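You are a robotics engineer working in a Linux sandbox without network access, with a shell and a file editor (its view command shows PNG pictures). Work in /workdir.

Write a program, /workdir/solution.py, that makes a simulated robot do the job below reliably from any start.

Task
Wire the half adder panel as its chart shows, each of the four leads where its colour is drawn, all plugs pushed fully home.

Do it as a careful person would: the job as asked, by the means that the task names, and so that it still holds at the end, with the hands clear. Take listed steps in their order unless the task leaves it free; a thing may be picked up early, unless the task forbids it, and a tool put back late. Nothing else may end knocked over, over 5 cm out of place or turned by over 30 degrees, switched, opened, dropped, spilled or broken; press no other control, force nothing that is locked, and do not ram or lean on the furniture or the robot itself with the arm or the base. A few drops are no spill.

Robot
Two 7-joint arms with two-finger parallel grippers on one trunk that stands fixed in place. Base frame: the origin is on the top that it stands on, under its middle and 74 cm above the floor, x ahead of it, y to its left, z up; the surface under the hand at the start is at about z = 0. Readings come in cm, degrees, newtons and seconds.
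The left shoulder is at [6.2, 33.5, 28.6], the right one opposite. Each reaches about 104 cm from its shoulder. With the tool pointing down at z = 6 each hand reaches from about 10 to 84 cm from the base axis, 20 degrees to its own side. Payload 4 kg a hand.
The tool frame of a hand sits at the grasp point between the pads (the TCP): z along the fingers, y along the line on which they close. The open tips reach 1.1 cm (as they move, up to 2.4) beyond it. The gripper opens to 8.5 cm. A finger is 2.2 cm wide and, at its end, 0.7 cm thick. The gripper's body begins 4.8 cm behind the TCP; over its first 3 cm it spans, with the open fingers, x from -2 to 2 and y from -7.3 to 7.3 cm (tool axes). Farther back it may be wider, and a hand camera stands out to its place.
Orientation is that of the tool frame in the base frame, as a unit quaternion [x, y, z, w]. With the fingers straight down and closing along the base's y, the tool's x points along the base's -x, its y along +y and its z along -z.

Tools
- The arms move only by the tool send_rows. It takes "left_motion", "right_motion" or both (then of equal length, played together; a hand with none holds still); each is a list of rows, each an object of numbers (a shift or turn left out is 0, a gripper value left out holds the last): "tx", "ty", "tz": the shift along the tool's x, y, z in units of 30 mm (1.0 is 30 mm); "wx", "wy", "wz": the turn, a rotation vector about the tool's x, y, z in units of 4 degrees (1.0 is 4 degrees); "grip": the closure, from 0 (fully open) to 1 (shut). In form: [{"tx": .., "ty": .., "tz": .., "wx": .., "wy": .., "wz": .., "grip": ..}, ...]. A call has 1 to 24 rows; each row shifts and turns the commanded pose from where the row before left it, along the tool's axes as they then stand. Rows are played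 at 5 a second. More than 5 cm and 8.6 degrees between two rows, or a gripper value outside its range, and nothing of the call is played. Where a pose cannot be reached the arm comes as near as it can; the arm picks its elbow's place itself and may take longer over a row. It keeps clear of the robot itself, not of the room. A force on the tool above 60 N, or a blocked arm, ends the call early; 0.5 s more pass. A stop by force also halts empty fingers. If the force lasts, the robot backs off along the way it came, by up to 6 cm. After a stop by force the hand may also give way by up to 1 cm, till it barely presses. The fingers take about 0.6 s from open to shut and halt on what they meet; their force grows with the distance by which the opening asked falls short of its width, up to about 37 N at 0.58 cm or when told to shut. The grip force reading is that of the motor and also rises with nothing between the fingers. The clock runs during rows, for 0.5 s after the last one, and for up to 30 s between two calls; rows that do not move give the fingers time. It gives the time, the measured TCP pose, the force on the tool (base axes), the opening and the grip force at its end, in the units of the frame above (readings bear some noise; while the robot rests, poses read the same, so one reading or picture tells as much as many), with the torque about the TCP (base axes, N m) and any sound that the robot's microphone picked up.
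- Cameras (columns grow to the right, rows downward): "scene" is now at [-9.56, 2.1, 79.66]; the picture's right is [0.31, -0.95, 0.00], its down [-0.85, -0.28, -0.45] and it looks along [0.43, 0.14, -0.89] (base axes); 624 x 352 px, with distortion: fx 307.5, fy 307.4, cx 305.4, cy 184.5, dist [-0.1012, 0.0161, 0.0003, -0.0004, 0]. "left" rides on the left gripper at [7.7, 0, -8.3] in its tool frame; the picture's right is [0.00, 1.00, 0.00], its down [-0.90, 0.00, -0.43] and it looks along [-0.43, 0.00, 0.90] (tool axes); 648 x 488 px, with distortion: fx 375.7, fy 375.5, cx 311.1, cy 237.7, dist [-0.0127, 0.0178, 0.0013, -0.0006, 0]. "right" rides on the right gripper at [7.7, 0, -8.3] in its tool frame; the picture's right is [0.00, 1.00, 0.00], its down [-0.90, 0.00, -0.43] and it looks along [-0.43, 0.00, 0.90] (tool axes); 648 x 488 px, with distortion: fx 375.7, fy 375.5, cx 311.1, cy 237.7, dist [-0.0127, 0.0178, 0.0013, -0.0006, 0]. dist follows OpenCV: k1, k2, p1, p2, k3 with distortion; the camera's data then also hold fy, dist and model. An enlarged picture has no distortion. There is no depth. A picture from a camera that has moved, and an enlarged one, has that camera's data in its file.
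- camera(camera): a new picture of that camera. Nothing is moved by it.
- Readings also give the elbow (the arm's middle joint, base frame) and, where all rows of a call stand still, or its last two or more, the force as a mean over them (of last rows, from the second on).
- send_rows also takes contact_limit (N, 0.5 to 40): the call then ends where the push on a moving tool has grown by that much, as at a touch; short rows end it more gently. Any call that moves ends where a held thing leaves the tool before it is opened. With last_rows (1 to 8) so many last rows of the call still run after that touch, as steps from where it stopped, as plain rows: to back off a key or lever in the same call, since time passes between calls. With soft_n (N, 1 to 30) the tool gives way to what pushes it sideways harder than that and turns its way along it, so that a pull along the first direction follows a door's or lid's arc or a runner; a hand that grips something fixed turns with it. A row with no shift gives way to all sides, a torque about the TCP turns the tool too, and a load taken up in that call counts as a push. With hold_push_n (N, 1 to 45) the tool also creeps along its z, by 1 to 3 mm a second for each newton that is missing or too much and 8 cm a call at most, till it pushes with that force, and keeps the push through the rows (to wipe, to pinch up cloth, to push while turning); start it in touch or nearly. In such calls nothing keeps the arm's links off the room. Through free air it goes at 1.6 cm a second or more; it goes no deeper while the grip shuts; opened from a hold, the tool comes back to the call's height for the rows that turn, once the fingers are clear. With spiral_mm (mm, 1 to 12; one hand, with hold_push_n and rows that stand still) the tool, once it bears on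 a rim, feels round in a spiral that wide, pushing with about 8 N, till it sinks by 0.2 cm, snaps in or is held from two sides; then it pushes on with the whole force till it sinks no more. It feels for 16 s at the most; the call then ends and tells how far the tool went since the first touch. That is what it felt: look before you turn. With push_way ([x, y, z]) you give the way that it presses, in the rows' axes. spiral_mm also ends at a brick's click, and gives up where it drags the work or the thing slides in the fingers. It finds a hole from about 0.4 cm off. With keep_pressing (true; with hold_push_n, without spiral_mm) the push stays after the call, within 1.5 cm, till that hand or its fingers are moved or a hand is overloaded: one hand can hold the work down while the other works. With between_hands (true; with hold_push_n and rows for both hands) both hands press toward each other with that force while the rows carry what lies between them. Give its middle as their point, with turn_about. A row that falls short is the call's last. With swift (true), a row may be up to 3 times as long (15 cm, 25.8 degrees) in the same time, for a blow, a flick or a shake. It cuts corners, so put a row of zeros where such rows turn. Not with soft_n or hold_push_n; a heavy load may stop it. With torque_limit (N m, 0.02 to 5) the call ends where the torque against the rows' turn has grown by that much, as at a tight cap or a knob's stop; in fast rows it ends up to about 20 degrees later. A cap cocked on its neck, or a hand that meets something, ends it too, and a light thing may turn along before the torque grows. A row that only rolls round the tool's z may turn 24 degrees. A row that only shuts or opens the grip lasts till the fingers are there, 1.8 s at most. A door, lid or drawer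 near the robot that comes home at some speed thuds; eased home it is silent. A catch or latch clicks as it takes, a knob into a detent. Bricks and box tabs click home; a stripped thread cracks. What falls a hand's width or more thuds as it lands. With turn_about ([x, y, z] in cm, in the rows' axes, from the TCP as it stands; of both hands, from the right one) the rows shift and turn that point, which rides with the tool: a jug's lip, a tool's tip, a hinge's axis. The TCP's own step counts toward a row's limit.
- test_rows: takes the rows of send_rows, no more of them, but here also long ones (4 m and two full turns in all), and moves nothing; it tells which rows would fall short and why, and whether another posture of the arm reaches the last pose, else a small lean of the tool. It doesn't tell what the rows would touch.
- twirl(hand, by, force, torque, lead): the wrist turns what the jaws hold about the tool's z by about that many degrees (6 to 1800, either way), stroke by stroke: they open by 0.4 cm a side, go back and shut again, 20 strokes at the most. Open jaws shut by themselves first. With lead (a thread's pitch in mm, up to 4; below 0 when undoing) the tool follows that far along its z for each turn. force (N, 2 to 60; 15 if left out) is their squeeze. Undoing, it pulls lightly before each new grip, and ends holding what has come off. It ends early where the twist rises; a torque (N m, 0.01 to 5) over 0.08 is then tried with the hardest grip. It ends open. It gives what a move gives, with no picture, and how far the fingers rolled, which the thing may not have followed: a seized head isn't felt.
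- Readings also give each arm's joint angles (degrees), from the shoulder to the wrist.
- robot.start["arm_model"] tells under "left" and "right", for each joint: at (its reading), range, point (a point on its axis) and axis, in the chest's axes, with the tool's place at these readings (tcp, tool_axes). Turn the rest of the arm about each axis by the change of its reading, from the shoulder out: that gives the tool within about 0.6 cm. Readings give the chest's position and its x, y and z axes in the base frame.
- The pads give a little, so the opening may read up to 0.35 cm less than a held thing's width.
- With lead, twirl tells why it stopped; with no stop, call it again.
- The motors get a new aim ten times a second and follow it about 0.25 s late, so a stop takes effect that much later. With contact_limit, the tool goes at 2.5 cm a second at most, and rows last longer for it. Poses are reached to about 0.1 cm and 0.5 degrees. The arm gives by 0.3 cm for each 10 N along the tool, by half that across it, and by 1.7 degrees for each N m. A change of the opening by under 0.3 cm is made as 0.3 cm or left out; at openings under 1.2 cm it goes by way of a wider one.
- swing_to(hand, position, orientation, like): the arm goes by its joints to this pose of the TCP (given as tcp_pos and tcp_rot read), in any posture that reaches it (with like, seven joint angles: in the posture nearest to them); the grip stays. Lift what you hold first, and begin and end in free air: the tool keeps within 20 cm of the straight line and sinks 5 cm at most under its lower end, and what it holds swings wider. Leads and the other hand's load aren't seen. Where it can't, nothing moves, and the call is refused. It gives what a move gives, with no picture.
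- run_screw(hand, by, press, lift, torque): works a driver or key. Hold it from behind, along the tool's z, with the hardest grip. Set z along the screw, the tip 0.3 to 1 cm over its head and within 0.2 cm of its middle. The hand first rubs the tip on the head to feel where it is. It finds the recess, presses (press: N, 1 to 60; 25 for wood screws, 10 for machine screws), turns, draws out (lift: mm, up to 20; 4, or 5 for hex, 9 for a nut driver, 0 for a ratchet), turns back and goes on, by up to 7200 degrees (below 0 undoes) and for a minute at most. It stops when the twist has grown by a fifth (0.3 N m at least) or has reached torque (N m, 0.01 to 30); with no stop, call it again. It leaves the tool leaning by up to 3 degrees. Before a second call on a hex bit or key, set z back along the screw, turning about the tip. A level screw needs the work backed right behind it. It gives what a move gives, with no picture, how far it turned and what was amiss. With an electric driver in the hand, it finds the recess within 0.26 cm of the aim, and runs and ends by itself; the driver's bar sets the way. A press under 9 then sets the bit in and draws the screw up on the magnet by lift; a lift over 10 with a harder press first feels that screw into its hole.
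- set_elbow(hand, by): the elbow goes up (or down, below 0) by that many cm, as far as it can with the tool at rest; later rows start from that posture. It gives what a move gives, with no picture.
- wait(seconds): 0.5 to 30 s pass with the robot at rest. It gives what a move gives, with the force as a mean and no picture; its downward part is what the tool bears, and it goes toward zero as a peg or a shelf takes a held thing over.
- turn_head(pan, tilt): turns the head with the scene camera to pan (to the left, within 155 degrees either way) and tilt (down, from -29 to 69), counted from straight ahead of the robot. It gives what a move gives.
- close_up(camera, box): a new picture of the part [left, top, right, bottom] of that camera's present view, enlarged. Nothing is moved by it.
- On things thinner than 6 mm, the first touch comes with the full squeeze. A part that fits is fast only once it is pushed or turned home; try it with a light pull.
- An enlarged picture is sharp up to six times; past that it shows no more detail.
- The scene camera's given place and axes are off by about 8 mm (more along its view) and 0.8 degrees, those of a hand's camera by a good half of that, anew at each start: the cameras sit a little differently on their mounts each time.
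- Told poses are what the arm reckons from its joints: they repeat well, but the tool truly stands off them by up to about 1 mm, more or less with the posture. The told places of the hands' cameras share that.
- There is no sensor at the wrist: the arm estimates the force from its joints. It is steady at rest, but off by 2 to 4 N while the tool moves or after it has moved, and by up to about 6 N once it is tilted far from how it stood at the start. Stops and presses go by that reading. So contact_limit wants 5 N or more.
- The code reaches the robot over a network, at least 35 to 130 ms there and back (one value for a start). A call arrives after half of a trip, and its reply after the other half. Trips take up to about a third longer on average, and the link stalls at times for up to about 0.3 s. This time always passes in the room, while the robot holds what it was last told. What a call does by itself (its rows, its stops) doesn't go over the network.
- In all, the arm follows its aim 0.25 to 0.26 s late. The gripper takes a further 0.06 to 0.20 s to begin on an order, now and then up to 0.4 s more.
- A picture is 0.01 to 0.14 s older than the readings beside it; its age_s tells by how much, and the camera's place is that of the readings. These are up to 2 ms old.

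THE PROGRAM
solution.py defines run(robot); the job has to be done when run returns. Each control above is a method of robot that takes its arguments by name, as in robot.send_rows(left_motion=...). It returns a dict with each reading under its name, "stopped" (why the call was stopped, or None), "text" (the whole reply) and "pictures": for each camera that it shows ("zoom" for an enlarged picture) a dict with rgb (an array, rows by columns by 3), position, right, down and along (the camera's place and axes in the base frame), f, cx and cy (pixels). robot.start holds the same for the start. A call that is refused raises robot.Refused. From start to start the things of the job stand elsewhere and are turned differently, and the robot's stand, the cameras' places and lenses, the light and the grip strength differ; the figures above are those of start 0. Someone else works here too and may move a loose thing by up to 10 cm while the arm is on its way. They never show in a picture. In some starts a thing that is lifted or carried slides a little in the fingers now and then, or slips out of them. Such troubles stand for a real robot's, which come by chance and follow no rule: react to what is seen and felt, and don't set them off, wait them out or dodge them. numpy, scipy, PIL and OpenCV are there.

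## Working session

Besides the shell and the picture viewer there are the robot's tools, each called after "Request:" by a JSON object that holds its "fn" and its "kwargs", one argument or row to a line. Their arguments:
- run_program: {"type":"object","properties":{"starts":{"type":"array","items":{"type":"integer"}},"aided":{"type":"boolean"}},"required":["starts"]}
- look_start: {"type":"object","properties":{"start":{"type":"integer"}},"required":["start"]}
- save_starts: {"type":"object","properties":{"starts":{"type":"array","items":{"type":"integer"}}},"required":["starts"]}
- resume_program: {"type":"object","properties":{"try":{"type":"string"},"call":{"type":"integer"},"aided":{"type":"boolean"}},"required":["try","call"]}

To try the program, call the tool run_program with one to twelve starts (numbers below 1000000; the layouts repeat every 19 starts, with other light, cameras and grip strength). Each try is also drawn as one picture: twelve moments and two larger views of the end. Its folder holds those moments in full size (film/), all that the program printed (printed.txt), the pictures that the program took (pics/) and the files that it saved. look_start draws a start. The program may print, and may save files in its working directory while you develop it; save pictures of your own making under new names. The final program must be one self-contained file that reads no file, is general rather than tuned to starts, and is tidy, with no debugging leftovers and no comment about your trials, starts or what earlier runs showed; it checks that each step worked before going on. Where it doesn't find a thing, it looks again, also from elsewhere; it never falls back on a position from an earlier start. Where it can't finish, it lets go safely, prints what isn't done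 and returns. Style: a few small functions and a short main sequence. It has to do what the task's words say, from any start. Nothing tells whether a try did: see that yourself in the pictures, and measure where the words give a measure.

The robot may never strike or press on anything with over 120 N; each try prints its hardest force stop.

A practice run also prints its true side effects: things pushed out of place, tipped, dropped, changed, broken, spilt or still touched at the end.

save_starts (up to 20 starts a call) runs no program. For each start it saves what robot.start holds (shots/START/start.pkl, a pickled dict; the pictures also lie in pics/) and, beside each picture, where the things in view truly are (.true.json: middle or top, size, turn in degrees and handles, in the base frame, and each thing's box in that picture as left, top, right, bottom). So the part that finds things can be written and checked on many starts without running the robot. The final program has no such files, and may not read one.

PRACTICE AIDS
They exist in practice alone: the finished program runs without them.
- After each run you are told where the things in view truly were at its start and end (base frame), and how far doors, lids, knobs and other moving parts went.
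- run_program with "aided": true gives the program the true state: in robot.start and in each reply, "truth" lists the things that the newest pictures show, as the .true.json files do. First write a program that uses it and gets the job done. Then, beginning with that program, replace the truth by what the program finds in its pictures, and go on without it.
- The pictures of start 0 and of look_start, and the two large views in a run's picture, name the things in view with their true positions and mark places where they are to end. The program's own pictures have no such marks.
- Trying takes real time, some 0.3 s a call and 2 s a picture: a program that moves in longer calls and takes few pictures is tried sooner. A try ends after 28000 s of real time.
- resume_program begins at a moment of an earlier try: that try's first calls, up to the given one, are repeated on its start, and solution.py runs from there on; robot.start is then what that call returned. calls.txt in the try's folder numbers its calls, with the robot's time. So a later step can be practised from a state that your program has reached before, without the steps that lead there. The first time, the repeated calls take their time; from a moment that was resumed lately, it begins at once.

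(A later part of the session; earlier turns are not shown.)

```bash
cd /workdir && sed -n 1000,1481p solution.py
```

```text
    return range(0, 360, 30) if abs(plug[2, 2]) > 0.6 else [0]


def plan_pick(arms, plugs, index):
    """The best arm, plug, holds and stances from which the plug can go straight on into the socket, or None."""
    plans = []
    for arm in sorted(arms, key=lambda arm: arm.parked):
        for tilt, penalty in ((45, 0), (50, 10), (40, 25)):
            ends, end_costs, _ = arm.stances(*socket_ways(arm.room, index, grasp(tilt)))
            for plug in plugs if len(ends) else []:
                holds = [grasp(tilt, roll=roll) for roll in rolls(plug)]
                goals, costs, indices = arm.stances(pick_paths(plug, holds), plug[:3, 3])
                costs = 3 * (costs + (end_costs + effort(goals[:, None], ends)).min(1))
                total = (costs + effort(arm.q, goals)).min(initial=np.inf) / 3 + penalty + SWITCH_COST * arm.parked
                plans.append((total, arm, plug, holds, (goals, costs, indices)))
        if min([plan[0] for plan in plans], default=np.inf) < 2 * SWITCH_COST:
            break
    return best_of(plans)


def plan_rescue(arms, plugs):
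    """Like plan_pick, but with any hold that will lift one of the plugs; at worst, other loose ones are in the way."""
    plans = []
    for arm, plug in product(arms, plugs):
        for tilts, but, penalty in (((30, 15, 0, -15, -30, -45), plug[:3, 3], 0), ((0,), arm.room.loose_places(), 500)):
            holds = [grasp(tilt, flipped, roll, 0.3) for tilt in tilts for flipped in (False, True)
                     for roll in {*rolls(plug), -15, 15}]
            goals, costs, indices = arm.stances(pick_paths(plug, holds), but)
            costs = costs + 200 * np.abs([hold[0, 1] for hold in holds])[indices // 2]
            total = (costs + effort(arm.q, goals) / 3).min(initial=np.inf) + penalty + SWITCH_COST * arm.parked
            plans.append((total, arm, plug, holds, (goals, 3 * costs, indices)))
    return best_of(plans)


def best_of(plans):
    plans = [plan for plan in plans if plan[0] < np.inf]
    return min(plans, key=lambda plan: plan[0] + 2 * plan[1].room.whim(1))[1:] if plans else None


def close_in(arm, colour, known, hold):
    """Comes down to just over a plug, following it by sight; gives its pose as seen last."""
    plug, views = known, [arm.look(place(known, MIDDLE), 2.5)]
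    for stage in (0, 2, 2, 2):
        if arm.move(way_down(plug @ hold)[stage], contact_limit=12):
            raise Setback("something is in the way above the plug")
        views.append(arm.look(place(plug, MIDDLE), 2.2))
        seen, shares = fit_plug(views, colour, plug, (0.2, 0.5, 0.5, 8, 2, 1, 0.03))
        share = shares[-1]
        if share < 0.5:
            # The hand may have brushed the cord, which swings the plug round.
            views = views[-1:]
            swung = [plug @ pose(MIDDLE, turn(EX, angle)) @ pose(-MIDDLE) for angle in (0, 15, -15, 30, -30)]
            seen, share = best_fit(views[0], colour, swung, (0.02, 0.7, 0.7, 10, 1, 1, 0.03))
        before, plug = plug, seen if abs(seen[2, 2]) > 0.6 else settled(seen, views[-1].eye)
        still = np.abs(place(plug, BODY) - place(before, BODY)).max() < 0.4
        if share < 0.35 or not (still or arm.has_room([shifted(plug @ hold, 0.3 * UP)], known[:3, 3])[0]):
            break
        if stage and still:
            return plug
    raise Setback(f"the {colour} plug is not where it was seen")


def straddle(arm, plug, hold):
    """Lowers the open fingers round a plug; if they land on a neighbour, they shove that back from the pin's end."""
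    target, ahead = plug @ hold, unit(plug[:3, 2] * [1, 1, 0])
    if arm.move(target, 0.3, contact_limit=8):
        arm.shift(0.1 * UP)
    run_up = [shifted(target, along * ahead + up * UP)
              for along, up in ((0, 2.5), (5.5, 2.5), (5.5, 0), (-1.8, 0), (0, 0))]
    if np.linalg.norm(arm.tcp[:3, 3] - target[:3, 3]) > 0.55 and arm.has_room(run_up, arm.room.loose_places()).all():
        for each in run_up:
            arm.move(each, 0.3, contact_limit=10)


def pick(colour, arm, plug, holds, stances):
    """Takes a loose plug and lifts it."""
    arm.other.park()
    hold = holds[arm.travel(*stances) // 2]
    known, plug = plug, close_in(arm, colour, plug, hold)
    straddle(arm, plug, hold)
    for _ in range(2):
        held = np.linalg.inv(arm.tcp) @ plug
        if np.linalg.norm(np.linalg.inv(held)[:3, 3] - hold[:3, 3]) > 0.55:
            raise Setback("the fingers did not get round the plug")
        arm.grip(1.0)
        if arm.has_plug:
            break
        arm.grip(JAWS_OPEN)
        arm.shift(0.3 * UP)
    else:
        raise Setback("the fingers did not close on the plug alone")
    # The pads centre the plug and turn two of its flats toward themselves.
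    face, pin = held[:3, 3] * [1, 0, 1], unit(held[:3, 2] * [1, 0, 1])
    arm.lead, arm.hold = colour, np.linalg.inv(pose(face, axes_of(pin, pin[0] * EY)))
    if arm.move(way_down(arm.tcp)[0], contact_limit=20) or not arm.has_plug:
        raise Setback("the plug did not come up with the hand")
    arm.room.loose[colour] = [other for other in arm.room.loose[colour] if other is not known]


def resting_poses(arm, anchor):
    """Poses for a plug on free table; first those that are near the hand and point away from the panel."""
    room, rods = arm.room, arm.room.rods()
    middle = room.panel[:3, 3] * [1, 1, 0]
    spots = middle + np.mgrid[-22:9:3, -31:26:3, 0.6:1].T.reshape(-1, 3)
    plugs = [lying_pose(spot, pin) for spot, pin in product(spots, circle(12))
             if anchor is None or np.linalg.norm(spot - 1.5 * pin - anchor) < CORD_REACH - 2]
    plugs.sort(key=lambda plug: np.linalg.norm(plug[:2, 3] - arm.tcp[:2, 3])
               - 20 * unit(plug[:3, 3] - middle) @ plug[:3, 2] + 0.1 * room.whim(1))
    for plug in plugs:
        patch = place(plug, np.mgrid[-0.3:0, -2:2.1:0.25, -4:1.6:0.25].T.reshape(-1, 3))
        if room.distance(patch + UP, rods).min() > 1.2:
            yield plug, room.is_bare(patch)


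def handy_poses(arms, spots, index, swerves):
    """Those resting poses from which a plug can be taken to a socket, even if it swerves by these angles."""
    takers = [arm for arm in arms if len(arm.stances(*socket_ways(arm.room, index, grasp(45)))[0])]

    def is_handy(plug):
        return any(arm.stances(pick_paths(plug, [grasp(45)]))[1].min(initial=np.inf) < 60 for arm in takers)

    for plug, bare in spots:
        if (bare or len(swerves) < 2) and all(is_handy(plug @ pose(rotation=turn(EX, angle))) for angle in swerves):
            yield plug


def lay_down(arms, arm, index):
    """Lays the held plug where it is easy to take, else on any free spot, else on what is under it."""
    low = shifted(arm.tcp, -arm.tcp[2, 3] * UP)
    for swerves in ((0, 20, -20), (0,), ()):
        spots = resting_poses(arm, arm.room.anchor(arm.lead))
        paths = (way_down(plug @ arm.hold) for plug in handy_poses(arms, spots, index, swerves))
        with suppress(Setback):
            low = arm.visit(list(islice((path for path in paths if len(arm.stances([path])[0])), 6)))[-1]
            break
    if arm.has_plug:
        arm.move(shifted(low, 0.1 * UP), contact_limit=8)
        arm.room.loose[arm.lead].insert(0, arm.plug)
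    withdraw(arm)


def hoist(arms, arm, index):
    """Lifts the held plug till the lead's other one hangs over a handy spot, and lets that down there."""
    room, socket = arm.room, arm.room.socket(index)
    turns = [path[0][:3, :3] for path in socket_ways(room, index, arm.hold)[0]]
    room.loose[arm.lead] = []
    # The plug comes down on its pin and falls over toward the hand, which leaves for the socket.
    spots = [(plug, bare) for plug, bare in resting_poses(arm, socket)
             if unit(plug[:2, 3] - socket[:2]) @ plug[:2, 2] > 0.9]
    for berth, swerves in product((6, 0), ((0, 25, -25), (0,), ())):
        clear = [(plug, bare) for plug, bare in spots
                 if room.arch_distance(np.linspace(socket, plug[:3, 3], 9)[3:]).min() > berth]
        plugs = list(islice(handy_poses(arms, clear, room.partner(index), swerves), 4))
        paths = [[pose(plug[:3, 3] + share * (socket - plug[:3, 3]) + height * UP, rotation)
                  for share, height in ((0, 33), (0, 25.5), (0.35, 17.5))] for plug in plugs for rotation in turns]
        with suppress(Setback):
            chosen = arm.travel(*arm.stances(paths))
            arm.call("wait", seconds=2)
            for target in paths[chosen][1:]:
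                arm.move(target, 1.0)
            room.loose[arm.lead] = [plugs[chosen // len(turns)]]
            return


def ways_out(arm):
    """Paths up and away: the straight one, then some with the hand upright, so that a cord slips off its links."""
    hand = arm.tcp
    tops = [shifted(hand, max(height - hand[2, 3], 0) * UP) for height in (ARCH + 1, ARCH - 2, HOVER + 1)]
    yield [next((top for top in tops if arm.has_room([top])[0]), tops[-1])]
    upright = pose(hand[:3, 3] + UP, axes_of(-UP, hand[:3, 1]))
    for side in sorted(circle(4) @ upright[:3, :3].T, key=lambda side: side @ hand[:3, 2]):
        path = [upright, shifted(upright, 10 * (side + UP))]
        if arm.has_room(path).all():
            yield path


def withdraw(arm):
    """Lets go and takes the hand back and up; if a cord has caught on it, slackens that and goes another way."""
    arm.lead = None
    arm.grip(JAWS_OPEN)
    if arm.tcp[2, 3] < HOVER - 2:
        arm.move(arm.tcp @ pose([0, 0, -4]), contact_limit=8)
    slack = arm.tcp
    for path in ways_out(arm):
        if not any(arm.move(target, contact_limit=7) for target in path):
            return
        arm.move(slack, contact_limit=12)


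def fetch(arms, index):
    """Takes a loose plug so that it can go into the socket, first laying it handier if need be; gives the arm."""
    room = arms[0].room
    colour, partner = room.wiring[index], room.partner(index)
    for _ in range(4):
        rescue = None
        for plugs in search(arms, colour):
            if plan := plan_pick(arms, plugs, index):
                pick(colour, *plan)
                return plan[0]
            if (rescue := plan_rescue(arms, plugs)) or partner in room.seated:
                break
        if rescue:
            pick(colour, *rescue)
            lay_down(arms, rescue[0], index)
        elif partner in room.seated:
            arm = take_seated(arms, partner)
            draw_out(arm)
            hoist(arms, arm, partner)
            insert(arm, partner)
        else:
            break
    raise Setback(f"no {colour} plug was found that can be plugged in")


# ---------------------------------------------------------------- plugging in

def check_hold(arm):
    """Looks how the plug sits between the fingers now; gives the view."""
    if not arm.has_plug:
        raise Setback("the plug has slipped from the fingers")
    view = arm.look(place(arm.plug, 0.6 * UP), 3.2)
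    arm.hold = np.linalg.inv(fit_held(view, arm.lead, arm.plug)) @ arm.tcp
    return view


def sight_socket(views, guess):
    """The point nearest to the lines of sight to a socket, drawn gently toward the guess."""
    weights = np.diag([0.02, 0.02, 0.3])
    pulls = weights @ guess
    for view in views:
        middle = socket_middle(view, guess)
        if middle is not None:
            ray = unit(middle - view.eye)
            across = np.eye(3) - np.outer(ray, ray)
            weights, pulls = weights + across, pulls + across @ middle
    return np.linalg.solve(weights, pulls)


def bring_over(arm, index, shunned):
    """Carries the held plug to just over a socket, about upright; gives the socket's place as seen from there.

    If it can, the hand avoids pointing the shunned way.
    """
    for _ in range(2):
        paths, socket, costs = socket_ways(arm.room, index, arm.hold)
        costs = [cost + 300 * (path[0][:3, 2] @ shunned > 0.9) for path, cost in zip(paths, costs)]
        arm.move(arm.visit(paths, socket, costs)[1], contact_limit=12)
        check_hold(arm)
        if arm.tilt < 9:
            break
    views = [arm.look(socket, 3)]
    arm.aim(socket + 2.2 * UP, contact_limit=12)
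    return sight_socket(views + [arm.look(socket, 3)], socket)


def clear_socket(arm, socket):
    """Lowers the pin over a socket, and with it pushes aside any cord that the plug might come to stand on."""
    arm.aim(socket + 0.4 * UP, contact_limit=12)
    view = check_hold(arm)
    beside_pin = place(arm.plug, np.mgrid[0:1, -0.7:0.71:0.1, 0.3:1.85:0.1].T.reshape(-1, 3))
    if np.mean(view.sample(view.tint(), beside_pin) > 0.5) > 0.03:
        sweep(arm, socket + 0.1 * UP)


def sweep(arm, middle):
    """Strokes outward with the pin on four sides, each as far as there is room."""
    arm.aim(middle, contact_limit=8)
    for way in circle(4) @ axes_of(UP, arm.tcp[:3, 1]).T:
        steps = [shifted(arm.tcp, middle - arm.tip + reach * way) for reach in np.arange(0.5, 3.1, 0.5)]
        reach = 0.5 * np.cumprod(arm.has_room(steps)).sum()
        if reach > 0.9:
            arm.aim(middle + reach * way, contact_limit=8)
            arm.aim(middle, contact_limit=8)


def straighten(arm, socket):
    """Turns the hand to stand the held plug upright, if there is room for that; tells whether it is about upright."""
    upright = axes_of(-UP, arm.tcp[:3, 1])
    if arm.tilt > 3 and arm.has_room([pose(socket, upright) @ arm.hold])[0]:
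        arm.move(pose(socket + (PIN + 0.4) * UP, upright) @ arm.hold, contact_limit=12)
    return arm.tilt < 9


def enter(arm, socket):
    """Feels for the hole along the camera's line of sight, where the tip's place is least sure; tells if it went in."""
    ahead = unit(arm.tcp[:3, 2] * [1, 1, 0])
    for offset in (0, 0, 0.17, -0.17, 0.34, -0.34):
        arm.aim(socket + 0.4 * UP, contact_limit=12)
        check_hold(arm)
        if not straighten(arm, socket):
            break
        for height in (0.3, 0.2):
            arm.aim(socket + height * UP + offset * ahead, contact_limit=12)
        arm.unloaded = arm.reading("contact_force")
        arm.shift(-0.85 * UP, 0.07, contact_limit=11)
        check_hold(arm)
        if arm.tip[2] < socket[2] - 0.24 and arm.tilt < 12:
            arm.shift((arm.tip - place(arm.plug, MIDDLE)) * [1, 1, 0])
            return True
        arm.shift(0.6 * UP)
    return False


def grip_standing(arm, index, face):
    """Closes the open fingers on the plug that stands in a socket."""
    plug = pose(face, axes_of(-UP, arm.tcp[:3, 1]))
    target = plug @ grasp(np.degrees(np.arcsin(-arm.tcp[2, 2])))
    for _ in range(2):
        arm.move(target, contact_limit=12)
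    arm.unloaded = arm.reading("contact_force")
    arm.grip(1.0)
    arm.hold = np.linalg.inv(plug) @ arm.tcp
    if arm.has_plug or arm.reading("gripper_width") < 1:
        arm.room.seated.remove(index)
    if not arm.has_plug:
        raise Setback("the fingers did not close on a plug in the socket")
    arm.lead = arm.room.wiring[index]


def push_home(arm, index, socket):
    """Pushes the held plug into the socket it stands in and leaves it; false, still holding it, if it stays high."""
    rise = PIN
    for force, allowance in PUSHES:
        for step in np.linspace(15, force, 6):
            arm.press(step)
        arm.ease()
        arm.grip(JAWS_OPEN)
        arm.room.seated.add(index)
        view = arm.look(socket + 1.5 * UP, 2.2)
        before, rise = rise, np.fmin(*(rise_of(view, arm.lead, socket, part) for part in (BODY, TAIL)))
        # A plug that cords hide is pushed twice and then left to the last inspection.
        if rise < allowance or np.isnan([before, rise]).all():
            withdraw(arm)
            return True
        grip_standing(arm, index, socket + np.nan_to_num(rise) * UP)
        if rise > max(0.15, before - 0.05):
            break
    return False


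def draw_out(arm):
    popped = arm.room.popped
    arm.shift(1.8 * UP, 0.3)
    arm.room.popped = popped
    arm.shift((HOVER - arm.tcp[2, 3]) * UP, contact_limit=20)


def insert(arm, index):
    """Plugs the held plug in; where it won't go home, draws it and comes again from another side."""
    shunned = np.zeros(3)
    for _ in range(2):
        socket = bring_over(arm, index, shunned)
        clear_socket(arm, socket)
        if enter(arm, socket) and push_home(arm, index, socket):
            return
        draw_out(arm)
        shunned = arm.tcp[:3, 2]
    raise Setback("the plug does not go home")


def take_seated(arms, index):
    """Grips the plug that stands in a socket; gives the arm."""
    room = arms[0].room
    ways = socket_ways(room, index, grasp(45))
    arm = handiest(arms, *ways)
    arm.move(arm.visit(*ways)[-1], contact_limit=12)
    grip_standing(arm, index, room.socket(index))
    return arm


def plug_in(arms, index):
    """Gets a plug home in a socket: the one that stands there already, or else a loose one."""
    room = arms[0].room
    if index in room.seated:
        arm = take_seated(arms, index)
        if push_home(arm, index, room.socket(index)):
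            return
        draw_out(arm)
    else:
        arm = fetch(arms, index)
        other_end = room.loose[arm.lead]
        if other_end and room.anchor(arm.lead) is None and not plan_pick(arms, other_end, room.partner(index)):
            hoist(arms, arm, index)
    insert(arm, index)


def recover(arms, index):
    """After a setback: lays down what a hand still holds and takes the hands up."""
    for arm in arms:
        with suppress(Setback):
            if arm.lead and arm.has_plug:
                if arm.tcp[2, 3] < HOVER - 2:
                    draw_out(arm)
                lay_down(arms, arm, index)
            elif not arm.parked:
                withdraw(arm)


def wire(arms, index):
    """Plugs one socket, and starts over in another way after a setback or a fit that breaks down."""
    room = arms[0].room
    for room.setbacks in range(TRIES):
        try:
            plug_in(arms, index)
            return
        except (Setback, ValueError) as setback:
            print(f"{SOCKET_NAMES[index]}: {setback}")
            recover(arms, index)


def side_views(arms):
    """Three views along the panel from one of its sides."""
    room = arms[0].room
    middle = room.panel[:3, 3] + 1.5 * UP
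    paths = [[viewpoint(middle, 28, yaw + swerve, lean) for swerve in (-16, 0, 16)]
             for yaw in (-105, -90, -75, 75, 90, 105) for lean in (-48, -40, 40)]
    for room.setbacks in range(TRIES):
        with suppress(Setback):
            return handiest(arms, paths).look_along(paths, middle, 2.4)
    raise Setback("no hand could get a view of the panel")


def inspect(arms, allowance):
    """Looks at all eight sockets; gives those whose plugs are not seen to be home."""
    room, views = arms[0].room, side_views(arms)
    room.popped = False
    room.seated = {index for index in room.seated
                   if any(stands(view, room.wiring[index], room.socket(index)) for view in views)}
    rises = [levelled([rise_of(view, colour, room.socket(index)) for index, colour in enumerate(room.wiring)])
             for view in views]
    rises = np.ma.median(np.ma.masked_invalid(rises), 0).filled(PIN)
    return [index for index in ORDER if rises[index] > allowance or index not in room.seated]


# ---------------------------------------------------------------- the job

def park_both(arms):
    """Takes both hands up and away; one may have to wait till the other has gone."""
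    for arm in 2 * arms:
        with suppress(Setback):
            arm.park()


def get_ready(robot, arms):
    """Finds the panel and reads the chart; gives the arms that can work at the panel."""
    room = arms[0].room
    room.panel = locate_panel(robot, arms)
    for arm in arms:
        arm.grip(JAWS_OPEN)
    park_both(arms)
    learn_wiring(robot, room)
    workers = [arm for arm in arms if calibrate(arm)]
    if not workers:
        raise Setback("neither hand's camera could make out the sockets")
    return workers


def wire_panel(arms):
    """Plugs the sockets that are not done and inspects the panel, round after round."""
    room, readings = arms[0].room, arms[0].readings
    for allowance in ALLOWANCES:
        for index in room.undone:
            wire(arms, index)
            if room.popped or readings["clock"] > PATIENCE:
                break
        room.undone = inspect(arms, allowance)
        if not room.undone or readings["clock"] > PATIENCE:
            return


def run(robot):
    readings, room = dict(robot.start), Room()
    arms = [Arm(robot, side, readings, room) for side in ("left", "right")]
    arms[0].other, arms[1].other = arms[1], arms[0]
    try:
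        wire_panel(get_ready(robot, arms))
    except Setback as setback:
        print(f"Stopped: {setback}")
    if room.panel is not None:
        park_both(arms)
    names = ", ".join(SOCKET_NAMES[index] for index in room.undone)
    print(f"Not seen to be home: {names}" if names else "All eight plugs are home.")
```

```bash
cd /workdir && ls runs/046_start93 runs/046_start93/film && cat runs/046_start93/printed.txt && sed -n 880,975p runs/046_start93/calls.txt | cut -c1-230
```

```text
runs/046_start93:
calls.txt
film
film.png
pics
printed.txt
solution.py

runs/046_start93/film:
00_0s.png
01_43s.png
02_86s.png
03_151s.png
04_245s.png
05_383s.png
06_528s.png
07_724s.png
08_895s.png
09_1104s.png
10_1295s.png
11_1589s.png
XOR lower: the plug did not come up with the hand
XOR lower: the plug has slipped from the fingers
All eight plugs are home.
880 1424.9 s send_rows
881 1427.7 s send_rows
882 1430.5 s send_rows
883 1433.3 s send_rows
884 1436.1 s send_rows
885 1438.9 s send_rows
886 1440.5 s send_rows
887 1441.5 s send_rows
888 1442.5 s send_rows
889 1443.6 s wait
890 1443.7 s close_up
891 1445.0 s send_rows
892 1447.2 s send_rows
893 1452.1 s send_rows
894 1454.4 s swing_to
895 1455.5 s wait
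896 1455.6 s close_up
897 1456.8 s send_rows
898 1457.9 s wait
899 1458.0 s close_up
900 1459.2 s send_rows
901 1460.3 s wait
902 1460.4 s close_up
903 1469.3 s swing_to
904 1474.8 s send_rows
905 1477.0 s send_rows
906 1477.8 s send_rows
907 1479.0 s send_rows
908 1481.8 s send_rows
909 1484.5 s send_rows
910 1487.3 s send_rows
911 1488.3 s send_rows
912 1489.7 s send_rows
913 1491.2 s send_rows
914 1492.7 s send_rows
915 1493.7 s wait
916 1493.8 s close_up
917 1495.1 s send_rows
918 1497.3 s send_rows
919 1501.0 s send_rows
920 1504.2 s send_rows
921 1506.2 s send_rows
922 1508.3 s send_rows
923 1510.3 s send_rows
924 1512.3 s send_rows
925 1514.3 s send_rows
926 1516.3 s send_rows
927 1518.3 s send_rows
928 1524.6 s send_rows
929 1527.6 s swing_to
930 1529.3 s swing_to
931 1534.8 s send_rows
932 1537.0 s send_rows
933 1537.8 s send_rows
934 1538.7 s send_rows
935 1541.5 s send_rows
936 1544.3 s send_rows
937 1547.1 s send_rows
938 1549.9 s send_rows
939 1552.7 s send_rows
940 1555.5 s send_rows
941 1557.1 s send_rows
942 1558.1 s send_rows
943 1560.0 s send_rows
944 1561.1 s wait
945 1561.2 s close_up
946 1562.5 s send_rows
947 1564.7 s send_rows
948 1569.8 s send_rows
949 1571.9 s swing_to
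950 1573.0 s wait
951 1573.1 s close_up
952 1574.3 s send_rows
953 1575.4 s wait
954 1575.5 s close_up
955 1576.7 s send_rows
956 1577.8 s wait
957 1577.9 s close_up
958 1585.1 s swing_to
959 1587.1 s swing_to
960 1589.1 s swing_to
```

```bash
cd /workdir && cat runs/046_start88/printed.txt; wc -l runs/046_start88/calls.txt; ls runs/046_start88/pics | wc -l; cat dev/mont.py; cat dev/sum.sh; cat build.sh; cat dev/hooks.py | head -120
```

```text
AND upper: no yellow plug was found that can be plugged in
AND upper: no yellow plug was found that can be plugged in
AND upper: no yellow plug was found that can be plugged in
AND upper: no yellow plug was found that can be plugged in
All eight plugs are home.
2364 runs/046_start88/calls.txt
880
import sys
from PIL import Image, ImageDraw
out, cols = sys.argv[1], int(sys.argv[2])
scale = 1.0
files = sys.argv[3:]
if files[0].replace('.','').isdigit(): scale = float(files.pop(0))
ims = [Image.open(f).convert('RGB') for f in files]
ims = [i.resize((int(i.width*scale), int(i.height*scale)), Image.LANCZOS) for i in ims]
w, h = max(i.width for i in ims), max(i.height for i in ims)
W = Image.new('RGB', (w * cols, h * -(-len(ims) // cols)))
for k, i in enumerate(ims):
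    ImageDraw.Draw(i).text((3, 3), files[k].split('/')[-1], fill=(255, 0, 255))
    W.paste(i, (w * (k % cols), h * (k // cols)))
W.save(out)
#!/bin/sh
# short digest of a run's log
for d in "$@"; do f=$d/log.txt; [ -f $f ] || f=$d/printed.txt; echo "--- $d"
grep -E "plug_in|^[A-Z]|STOP|TEXT|lay_down|inspect|NOTE" $f | sed -E 's/^\[ *([0-9]+)\| *[0-9]+\] +/\1 /; s/plug_in ======== /\n/; s/ cpu [0-9]+//; s/STOP (left|right) (send_rows|swing_to) stopped( in row [0-9]+)? \((left|right) hand\): /STOP /; s/the force on the tool changed by as much as was asked.*/touch/; s/TEXT heard: ([a-z]+) .*/\1/; s/; the commanded.*//' | sed -E "s/NOTE refused.*/ref/; s/NOTE //; s/ NOTE//; s/ v[0-9]+$//; s/TEXT (left|right) hand out of reach.*/reach/" | cut -c1-90 | tr '\n' '|' | sed -E 's/[0-9]+ \|([a-z]+ [0-9])/\n\1/g'; echo; done
#!/bin/sh
cd /workdir
if [ "$1" = final ]; then cat src/*.py > solution.py; else cat src/*.py dev/hooks.py $1 > solution.py; fi
python -c "import ast;ast.parse(open('solution.py').read())"; wc -l solution.py


# ================================================================ development hooks
import pickle, time, os
np.set_printoptions(precision=2, suppress=True, linewidth=200)
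DEV = dict(n=0, truth=None, clock=0, t0=time.time())
_print = print
def log(*a):
    with open('log.txt', 'a') as f: _print('[%5.0f|%4.0f]' % (DEV['clock'], time.time() - DEV['t0']), *a, file=f)
def print(*a):
    _print(str(a[0])[:100])
    with open('log.txt', 'a') as f: _print(*a, file=f)
LIMIT = 6000
def restore(robot, run, n, colour=None):
    import types
    start = pickle.load(open('/workdir/shots/%s/start.pkl' % run.split('start')[1], 'rb'))
    now = dict(robot.start); readings = dict(start); room = Room()
    fake = types.SimpleNamespace(start=start)
    arms = [Arm(fake, side, readings, room) for side in ('left', 'right')]
    arms[0].other, arms[1].other = arms[1], arms[0]
    readings.update(now); readings.update(robot.wait(seconds=0.5))
    for k in range(1, n + 1):
        m = pickle.load(open('/workdir/runs/%s/v%03d.pkl' % (run, k), 'rb'))
        arm = arms[m['side'] == 'right']; arm.mount, arm.white = m['mount'], m['white']
    room.panel, room.chart, room.seated = m['panel'], m['chart'], set(m['seated']); room.wiring = 'red yellow blue green red blue yellow green'.split()
    for a in arms: a.robot = robot; a.parked = a.tcp[2, 3] > 60
    DEV.update(room=room, colour=colour)
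    if colour:
        arm.lead, arm.hold = colour, grasp(45)
        for _ in range(2): check_hold(arm)
    return arms, arm, room
def desc(p):
    a = p[:3, 2]; return f"c={place(p,[0,0,-1.1])} yaw={(np.degrees(np.arctan2(a[1],a[0]))+90+180)%360-180:.1f} tilt={np.degrees(np.arccos(np.clip(-a[2],-1,1))):.1f}"
def truth_near(colour, p=None):
    T = [t for t in (DEV['truth'] or []) if t['name'] == colour + ' banana plug']
    if p is not None: T = sorted(T, key=lambda t: np.linalg.norm(t['centre'] - place(p, [0, 0, -1.1])))[:1]
    return ' TRUE ' + '; '.join(f"{t['centre']} {t['yaw']} {t['tilt']}" for t in T) if T else ''
_call = Arm.call
def call(self, control, **k):
    try: r = _call(self, control, **k)
    except Setback as e: log('NOTE refused', str(e)[:60], self.q.round(), np.round(k.get('like', 0))); raise
    DEV['clock'] = self.readings.get('clock', 0)
    if DEV['clock'] > LIMIT: raise SystemExit('time cap')
    if r.get('truth') is not None: DEV['truth'] = r['truth']
    DEV['calls'] = DEV.get('calls', 0) + 1
    if r.get('stopped'): log('  STOP', self.side, control, r['stopped'][:150], self.q, self.tcp[:3, 3])
    if control == 'swing_to':
        d = np.abs(self.q - k['like']).max()
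        if d > 8: log('  swing off', np.array(k['like']), self.q)
    for line in r.get('text', '').split('\n'):
        if 'out of reach' in line or 'sound' in line or 'heard' in line: log('  TEXT', line[:200], r.get('heard'))
    return r
Arm.call = call
_look = Arm.look
def look(self, at, zoom):
    DEV['room'] = self.room; v = _look(self, at, zoom); DEV['n'] += 1; v.name = 'v%03d' % DEV['n']
    pic = dict(v.picture); pic.pop('rgb')
    cv2.imwrite(v.name + '.png', v.picture['rgb'][..., ::-1], [cv2.IMWRITE_PNG_COMPRESSION, 1])
    pickle.dump(dict(pic=pic, white=self.white, hand=self.tcp, mount=self.mount, truth=DEV['truth'], panel=self.room.panel,
                     chart=self.room.chart, seated=set(self.room.seated), side=self.side), open(v.name + '.pkl', 'wb'))
    return v
Arm.look = look
_travel = Arm.travel
def travel(self, goals, costs, indices):
    i = _travel(self, goals, costs, indices); log(' travel', self.side, 'n', len(goals), 'i', i, 'q', self.q.round(), 'tcp', self.tcp[:3, 3].round(1)); return i
Arm.travel = travel
_grip = Arm.grip
def grip(self, c):
    _grip(self, c); w = self.reading('gripper_width')
    if c > 0.9: log(' grip', w, self.reading('gripper_force'), 'F', self.reading('contact_force'), 'tcp', self.tcp[:3, 3])
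    return w
Arm.grip = grip
DEPTH = [0]
_fit_plug = fit_plug
def fit_plug(views, colour, guess, *a, **k):
    p, s = _fit_plug(views, colour, guess, *a, **k)
    if not DEPTH[0] and (a or colour == DEV.get('colour')):
        d = np.linalg.inv(guess) @ p
        log(' fit', [v.name for v in views], np.array(s), desc(p), 'd', d[:3, 3], Rotation.from_matrix(d[:3, :3]).as_rotvec(degrees=True)[:2].round(1), truth_near(colour, p))
    return p, s
_find_plugs = find_plugs
def find_plugs(views, colour):
    DEPTH[0] += 1
    try: f = _find_plugs(views, colour)
    finally: DEPTH[0] -= 1
    g = [p for p in f if DEV['room'].is_loose(p)]
    if g and views[0].focal[0] < 400 and colour == DEV.get('colour'): log(' find', views[0].name, colour, [desc(p) for p in g], truth_near(colour))
    return f
find_plugs = find_plugs
def traced(name, show=lambda r: '', before=None):
    f = globals()[name]
    def g(*a, **k):
        if before: log(name, before(*a, **k))
        r = f(*a, **k)
        if show: log(' ' + name + ' ->', show(r))
        return r
    globals()[name] = g
traced('locate_panel', lambda r: r[:3, 3])
traced('learn_wiring', None)
traced('fit_mount', lambda r: r and (r[0][:3, 3], Rotation.from_matrix(r[0][:3, :3]).as_rotvec(degrees=True), r[1][:3, 3], np.degrees(r[1][1, 0]).round(2)))
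traced('plug_in', None, lambda arms, i: (DEV.update(colour=arms[0].room.wiring[i]), f'======== {DEV["colour"]} {i} cpu {time.process_time():.0f}')[1])
traced('plan_pick', lambda r: r and (r[0].side, desc(r[1])))
traced('plan_rescue', lambda r: r and (r[0].side, desc(r[1])))
traced('lay_down', None, lambda *a: '')
traced('take_seated', None, lambda arms, i: 'NOTE %d' % i)
traced('draw_out', None, lambda *a: 'NOTE')
traced('sweep', None, lambda *a: 'NOTE')
traced('sight_socket', lambda r: r)
_hoist = hoist
def hoist(arms, arm, index):
    log('hoist NOTE'); _hoist(arms, arm, index); log(' hoisted', [desc(p) for p in arm.room.loose[arm.lead]])
def quiet(f, *a):
    DEPTH[0] += 1
    try: return f(*a)
    finally: DEPTH[0] -= 1
_fit_held = fit_held
def fit_held(view, colour, guess):
    p = quiet(_fit_held, view, colour, guess); ih = np.linalg.inv(view.hand)
    log(' held', view.name, desc(p), 'pitch %.1f' % np.degrees(np.arcsin(p[:3, 2] @ unit((p[:3, 3] - view.eye) * [1, 1, 0]))), 'd', (np.linalg.inv(guess) @ p)[:3, 3], truth_near(colour, p))
    return p
```

```bash
cd /workdir && ls runs/046_start88/film; ls runs/046_start88/pics | grep png | tr '\n' ' ' | cut -c1-9000
```

```text
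00_0s.png
01_66s.png
02_199s.png
03_403s.png
04_687s.png
05_1050s.png
06_1441s.png
07_2183s.png
08_2548s.png
09_2975s.png
10_3655s.png
11_4102s.png
000_left.png 000_right.png 000_scene.png 001_scene.png 012_scene.png 020_zoom.png 023_zoom.png 028_zoom.png 032_zoom.png 047_zoom.png 051_zoom.png 063_zoom.png 066_zoom.png 071_zoom.png 075_zoom.png 082_zoom.png 086_zoom.png 091_right.png 094_right.png 098_right.png 1012_zoom.png 1014_zoom.png 1017_zoom.png 1020_zoom.png 1023_zoom.png 1029_zoom.png 102_zoom.png 1044_zoom.png 1054_right.png 1057_right.png 105_zoom.png 1060_right.png 1063_zoom.png 1066_zoom.png 1069_zoom.png 108_zoom.png 1090_zoom.png 1092_zoom.png 1095_zoom.png 1098_zoom.png 1101_zoom.png 1106_zoom.png 1121_zoom.png 1131_right.png 1134_right.png 1137_right.png 1140_zoom.png 1143_zoom.png 1146_zoom.png 115_zoom.png 1166_zoom.png 1168_zoom.png 1171_zoom.png 1174_zoom.png 1177_zoom.png 1182_zoom.png 1198_zoom.png 119_zoom.png 1208_right.png 1211_right.png 1214_right.png 1217_zoom.png 1220_zoom.png 1223_zoom.png 122_zoom.png 1245_zoom.png 1247_zoom.png 1250_zoom.png 1253_zoom.png 1256_zoom.png 1261_zoom.png 1276_zoom.png 1287_right.png 1290_right.png 1293_right.png 1296_zoom.png 1299_zoom.png 1302_zoom.png 1325_zoom.png 1327_zoom.png 1330_zoom.png 1333_zoom.png 1336_zoom.png 1341_zoom.png 134_zoom.png 1356_zoom.png 1365_right.png 1369_right.png 1372_right.png 1375_zoom.png 1378_zoom.png 137_zoom.png 1381_zoom.png 1401_zoom.png 1403_zoom.png 1406_zoom.png 1409_zoom.png 140_zoom.png 1412_zoom.png 1417_zoom.png 1432_zoom.png 143_zoom.png 1442_right.png 1445_right.png 1448_right.png 1451_zoom.png 1454_zoom.png 1457_zoom.png 146_zoom.png 1477_zoom.png 1479_zoom.png 1482_zoom.png 1485_zoom.png 1488_zoom.png 1493_zoom.png 1509_zoom.png 1518_right.png 1521_right.png 1524_right.png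 1527_zoom.png 152_zoom.png 1530_zoom.png 1533_zoom.png 1553_zoom.png 1555_zoom.png 1558_zoom.png 1561_zoom.png 1564_zoom.png 1569_zoom.png 1586_zoom.png 1598_right.png 1601_right.png 1604_right.png 1607_zoom.png 1610_zoom.png 1613_zoom.png 1633_zoom.png 1635_zoom.png 1638_zoom.png 1641_zoom.png 1644_zoom.png 1649_zoom.png 1665_zoom.png 1675_right.png 1678_right.png 1681_right.png 1684_zoom.png 1687_zoom.png 1690_zoom.png 169_zoom.png 1711_zoom.png 1713_zoom.png 1716_zoom.png 1719_zoom.png 1722_zoom.png 1727_zoom.png 1742_zoom.png 1752_right.png 1755_right.png 1758_right.png 1761_zoom.png 1764_zoom.png 1767_zoom.png 177_right.png 1789_zoom.png 1791_zoom.png 1794_zoom.png 1797_zoom.png 1800_zoom.png 1806_zoom.png 180_right.png 1821_zoom.png 1830_right.png 1834_right.png 1837_right.png 183_right.png 1840_zoom.png 1843_zoom.png 1846_zoom.png 1867_zoom.png 1869_zoom.png 1872_zoom.png 1875_zoom.png 1878_zoom.png 187_zoom.png 1883_zoom.png 1898_zoom.png 1908_zoom.png 190_zoom.png 1911_zoom.png 1914_zoom.png 1922_right.png 1925_right.png 1929_right.png 1932_zoom.png 1935_zoom.png 1938_zoom.png 193_zoom.png 1947_zoom.png 1950_zoom.png 1953_zoom.png 1967_zoom.png 1969_zoom.png 1972_zoom.png 1975_zoom.png 1987_zoom.png 1992_zoom.png 1996_zoom.png 2001_zoom.png 2005_zoom.png 2010_zoom.png 2014_zoom.png 2019_zoom.png 2023_zoom.png 2028_zoom.png 2032_zoom.png 2037_zoom.png 2045_zoom.png 2047_zoom.png 2050_zoom.png 2053_zoom.png 2057_zoom.png 2063_zoom.png 2067_zoom.png 2072_zoom.png 2076_zoom.png 2081_zoom.png 2085_zoom.png 2090_zoom.png 2094_zoom.png 2099_zoom.png 2112_zoom.png 2124_left.png 2127_left.png 2130_left.png 2133_zoom.png 2136_zoom.png 2139_zoom.png 213_zoom.png 2151_zoom.png 2154_zoom.png 2157_zoom.png 215_zoom.png 2168_zoom.png 2170_zoom.png 2173_zoom.png 2176_zoom.png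 2179_zoom.png 2186_zoom.png 218_zoom.png 2199_zoom.png 2205_left.png 2208_left.png 2211_left.png 2214_zoom.png 2217_zoom.png 221_zoom.png 2220_zoom.png 2224_zoom.png 2227_zoom.png 2230_zoom.png 2243_left.png 2246_left.png 2249_left.png 224_zoom.png 2252_zoom.png 2255_zoom.png 2258_zoom.png 2270_zoom.png 2273_zoom.png 2276_zoom.png 2288_zoom.png 2290_zoom.png 2293_zoom.png 2296_zoom.png 2299_zoom.png 2304_zoom.png 230_zoom.png 2317_zoom.png 2323_left.png 2326_left.png 2329_left.png 2332_zoom.png 2335_zoom.png 2338_zoom.png 2341_zoom.png 2344_zoom.png 2347_zoom.png 2350_zoom.png 2353_zoom.png 2356_zoom.png 2368_zoom.png 2371_zoom.png 2374_zoom.png 2388_zoom.png 2390_zoom.png 2393_zoom.png 2396_zoom.png 2408_zoom.png 2414_zoom.png 2429_zoom.png 2438_zoom.png 2441_zoom.png 2444_zoom.png 245_zoom.png 253_right.png 256_right.png 259_right.png 263_zoom.png 266_zoom.png 269_zoom.png 279_zoom.png 282_zoom.png 285_zoom.png 296_zoom.png 298_zoom.png 301_zoom.png 304_zoom.png 317_zoom.png 322_zoom.png 338_zoom.png 347_right.png 350_right.png 353_right.png 356_right.png 360_right.png 363_right.png 366_right.png 369_right.png 372_right.png 381_zoom.png 384_zoom.png 387_zoom.png 401_zoom.png 404_zoom.png 407_zoom.png 421_zoom.png 423_zoom.png 426_zoom.png 429_zoom.png 432_zoom.png 439_zoom.png 451_zoom.png 463_left.png 466_left.png 469_left.png 472_zoom.png 475_zoom.png 478_zoom.png 494_zoom.png 497_zoom.png 500_zoom.png 512_zoom.png 514_zoom.png 517_zoom.png 520_zoom.png 523_zoom.png 528_zoom.png 542_zoom.png 553_left.png 557_left.png 560_left.png 563_zoom.png 566_zoom.png 569_zoom.png 578_zoom.png 581_zoom.png 585_zoom.png 595_zoom.png 597_zoom.png 600_zoom.png 603_zoom.png 616_zoom.png 621_zoom.png 635_zoom.png 644_right.png 647_right.png 650_right.png 653_zoom.png 656_zoom.png 659_zoom.png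 680_zoom.png 682_zoom.png 685_zoom.png 688_zoom.png 691_zoom.png 696_zoom.png 712_zoom.png 721_right.png 724_right.png 727_right.png 730_zoom.png 733_zoom.png 736_zoom.png 756_zoom.png 758_zoom.png 761_zoom.png 764_zoom.png 767_zoom.png 773_zoom.png 788_zoom.png 797_right.png 800_right.png 803_right.png 806_zoom.png 809_zoom.png 813_zoom.png 832_zoom.png 834_zoom.png 837_zoom.png 840_zoom.png 843_zoom.png 849_zoom.png 864_zoom.png 873_right.png 876_right.png 879_right.png 882_zoom.png 885_zoom.png 888_zoom.png 892_right.png 895_right.png 898_right.png 901_zoom.png 904_zoom.png 907_zoom.png 928_zoom.png 934_zoom.png 936_zoom.png 939_zoom.png 942_zoom.png 945_zoom.png 950_zoom.png 964_zoom.png 975_right.png 978_right.png 982_right.png 985_zoom.png 988_zoom.png 991_zoom.png 
```

View /workdir/runs/046_start88/film.png

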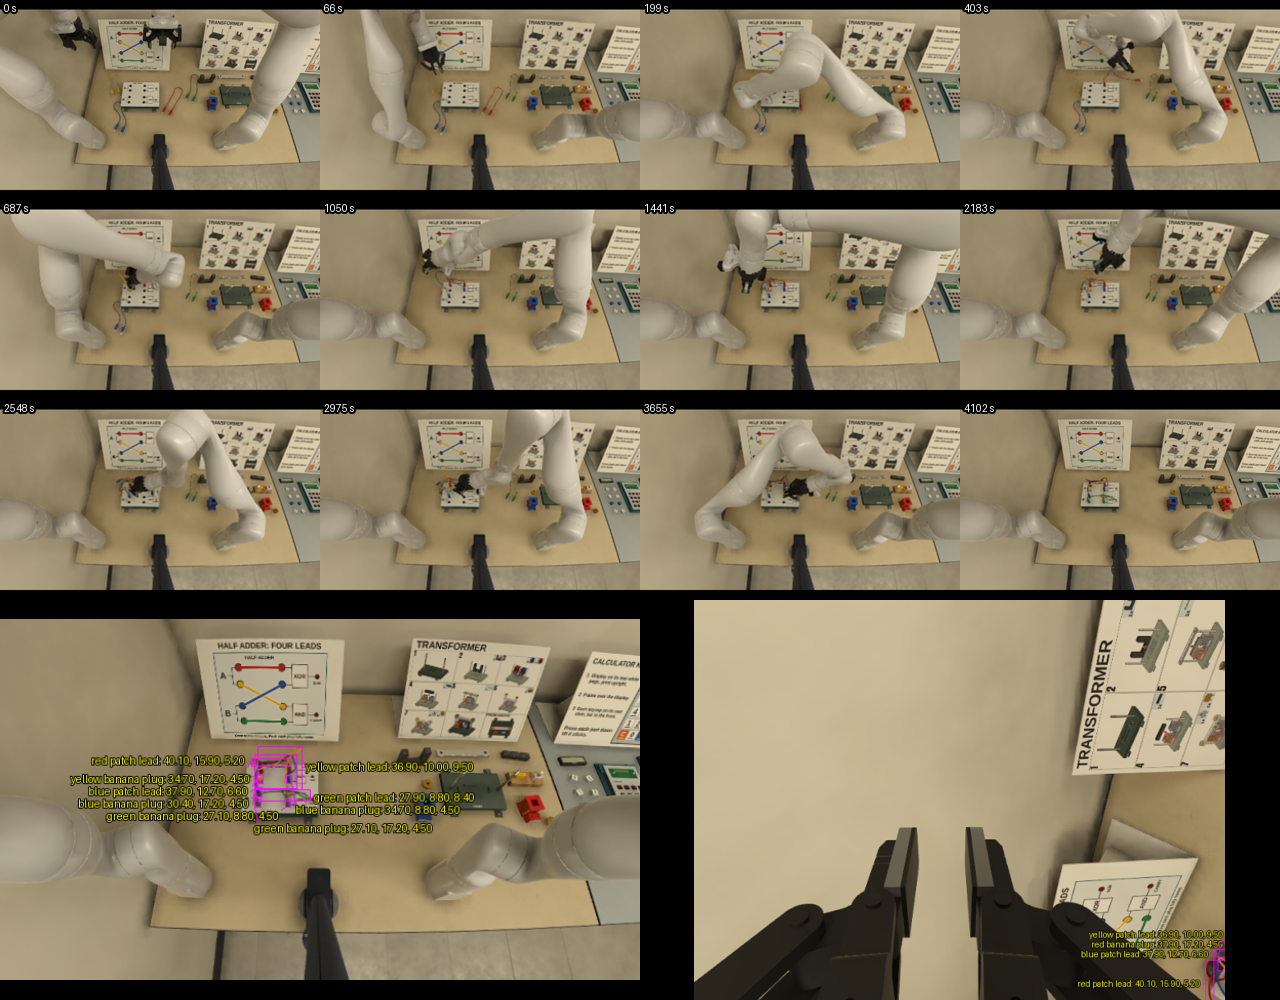

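```bash
cd /workdir && P=runs/046_start88/pics && python dev/mont.py /tmp/m.png 5 0.42 $P/644_right.png $P/653_zoom.png $P/680_zoom.png $P/691_zoom.png $P/712_zoom.png $P/721_right.png $P/730_zoom.png $P/756_zoom.png $P/767_zoom.png $P/788_zoom.png $P/1054_right.png $P/1063_zoom.png $P/1090_zoom.png $P/1101_zoom.png $P/1121_zoom.png $P/1830_right.png $P/1840_zoom.png $P/1867_zoom.png $P/1878_zoom.png $P/1898_zoom.png; sed -n 640,725p runs/046_start88/calls.txt | awk '{printf "%s:%s:%s ", $1,$2,$4}'
```

```text
640:1088.0:close_up 641:1089.6:send_rows 642:1092.4:send_rows 643:1095.2:send_rows 644:1098.0:send_rows 645:1100.8:send_rows 646:1103.7:send_rows 647:1106.4:send_rows 648:1108.0:send_rows 649:1109.2:send_rows 650:1110.2:send_rows 651:1111.2:send_rows 652:1112.0:send_rows 653:1113.6:send_rows 654:1114.7:wait 655:1114.8:close_up 656:1116.1:send_rows 657:1118.5:send_rows 658:1124.2:send_rows 659:1127.7:swing_to 660:1129.8:swing_to 661:1132.0:swing_to 662:1134.1:swing_to 663:1135.2:wait 664:1135.3:camera 665:1136.7:send_rows 666:1137.9:wait 667:1138.0:camera 668:1139.5:send_rows 669:1140.6:wait 670:1140.7:camera 671:1144.7:swing_to 672:1145.8:wait 673:1145.8:close_up 674:1147.2:send_rows 675:1148.3:wait 676:1148.4:close_up 677:1150.6:send_rows 678:1151.6:wait 679:1151.7:close_up 680:1169.4:swing_to 681:1171.4:swing_to 682:1173.6:swing_to 683:1175.9:swing_to 684:1181.5:send_rows 685:1183.7:send_rows 686:1184.5:send_rows 687:1185.5:send_rows 688:1187.5:send_rows 689:1190.3:send_rows 690:1199.9:swing_to 691:1202.2:swing_to 692:1204.8:wait 693:1207.0:send_rows 694:1209.4:send_rows 695:1212.2:swing_to 696:1215.4:send_rows 697:1216.5:wait 698:1216.6:close_up 699:1218.7:wait 700:1218.8:close_up 701:1221.1:send_rows 702:1222.2:wait 703:1222.3:close_up 704:1223.9:send_rows 705:1225.0:wait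 706:1225.1:close_up 707:1226.8:send_rows 708:1227.9:wait 709:1228.0:close_up 710:1229.6:send_rows 711:1230.5:send_rows 712:1233.7:send_rows 713:1234.8:wait 714:1234.9:close_up 715:1236.2:send_rows 716:1239.0:send_rows 717:1241.8:send_rows 718:1244.6:send_rows 719:1247.4:send_rows 720:1250.2:send_rows 721:1253.0:send_rows 722:1254.6:send_rows 723:1255.8:send_rows 724:1256.8:send_rows 725:1257.8:send_rows 
```

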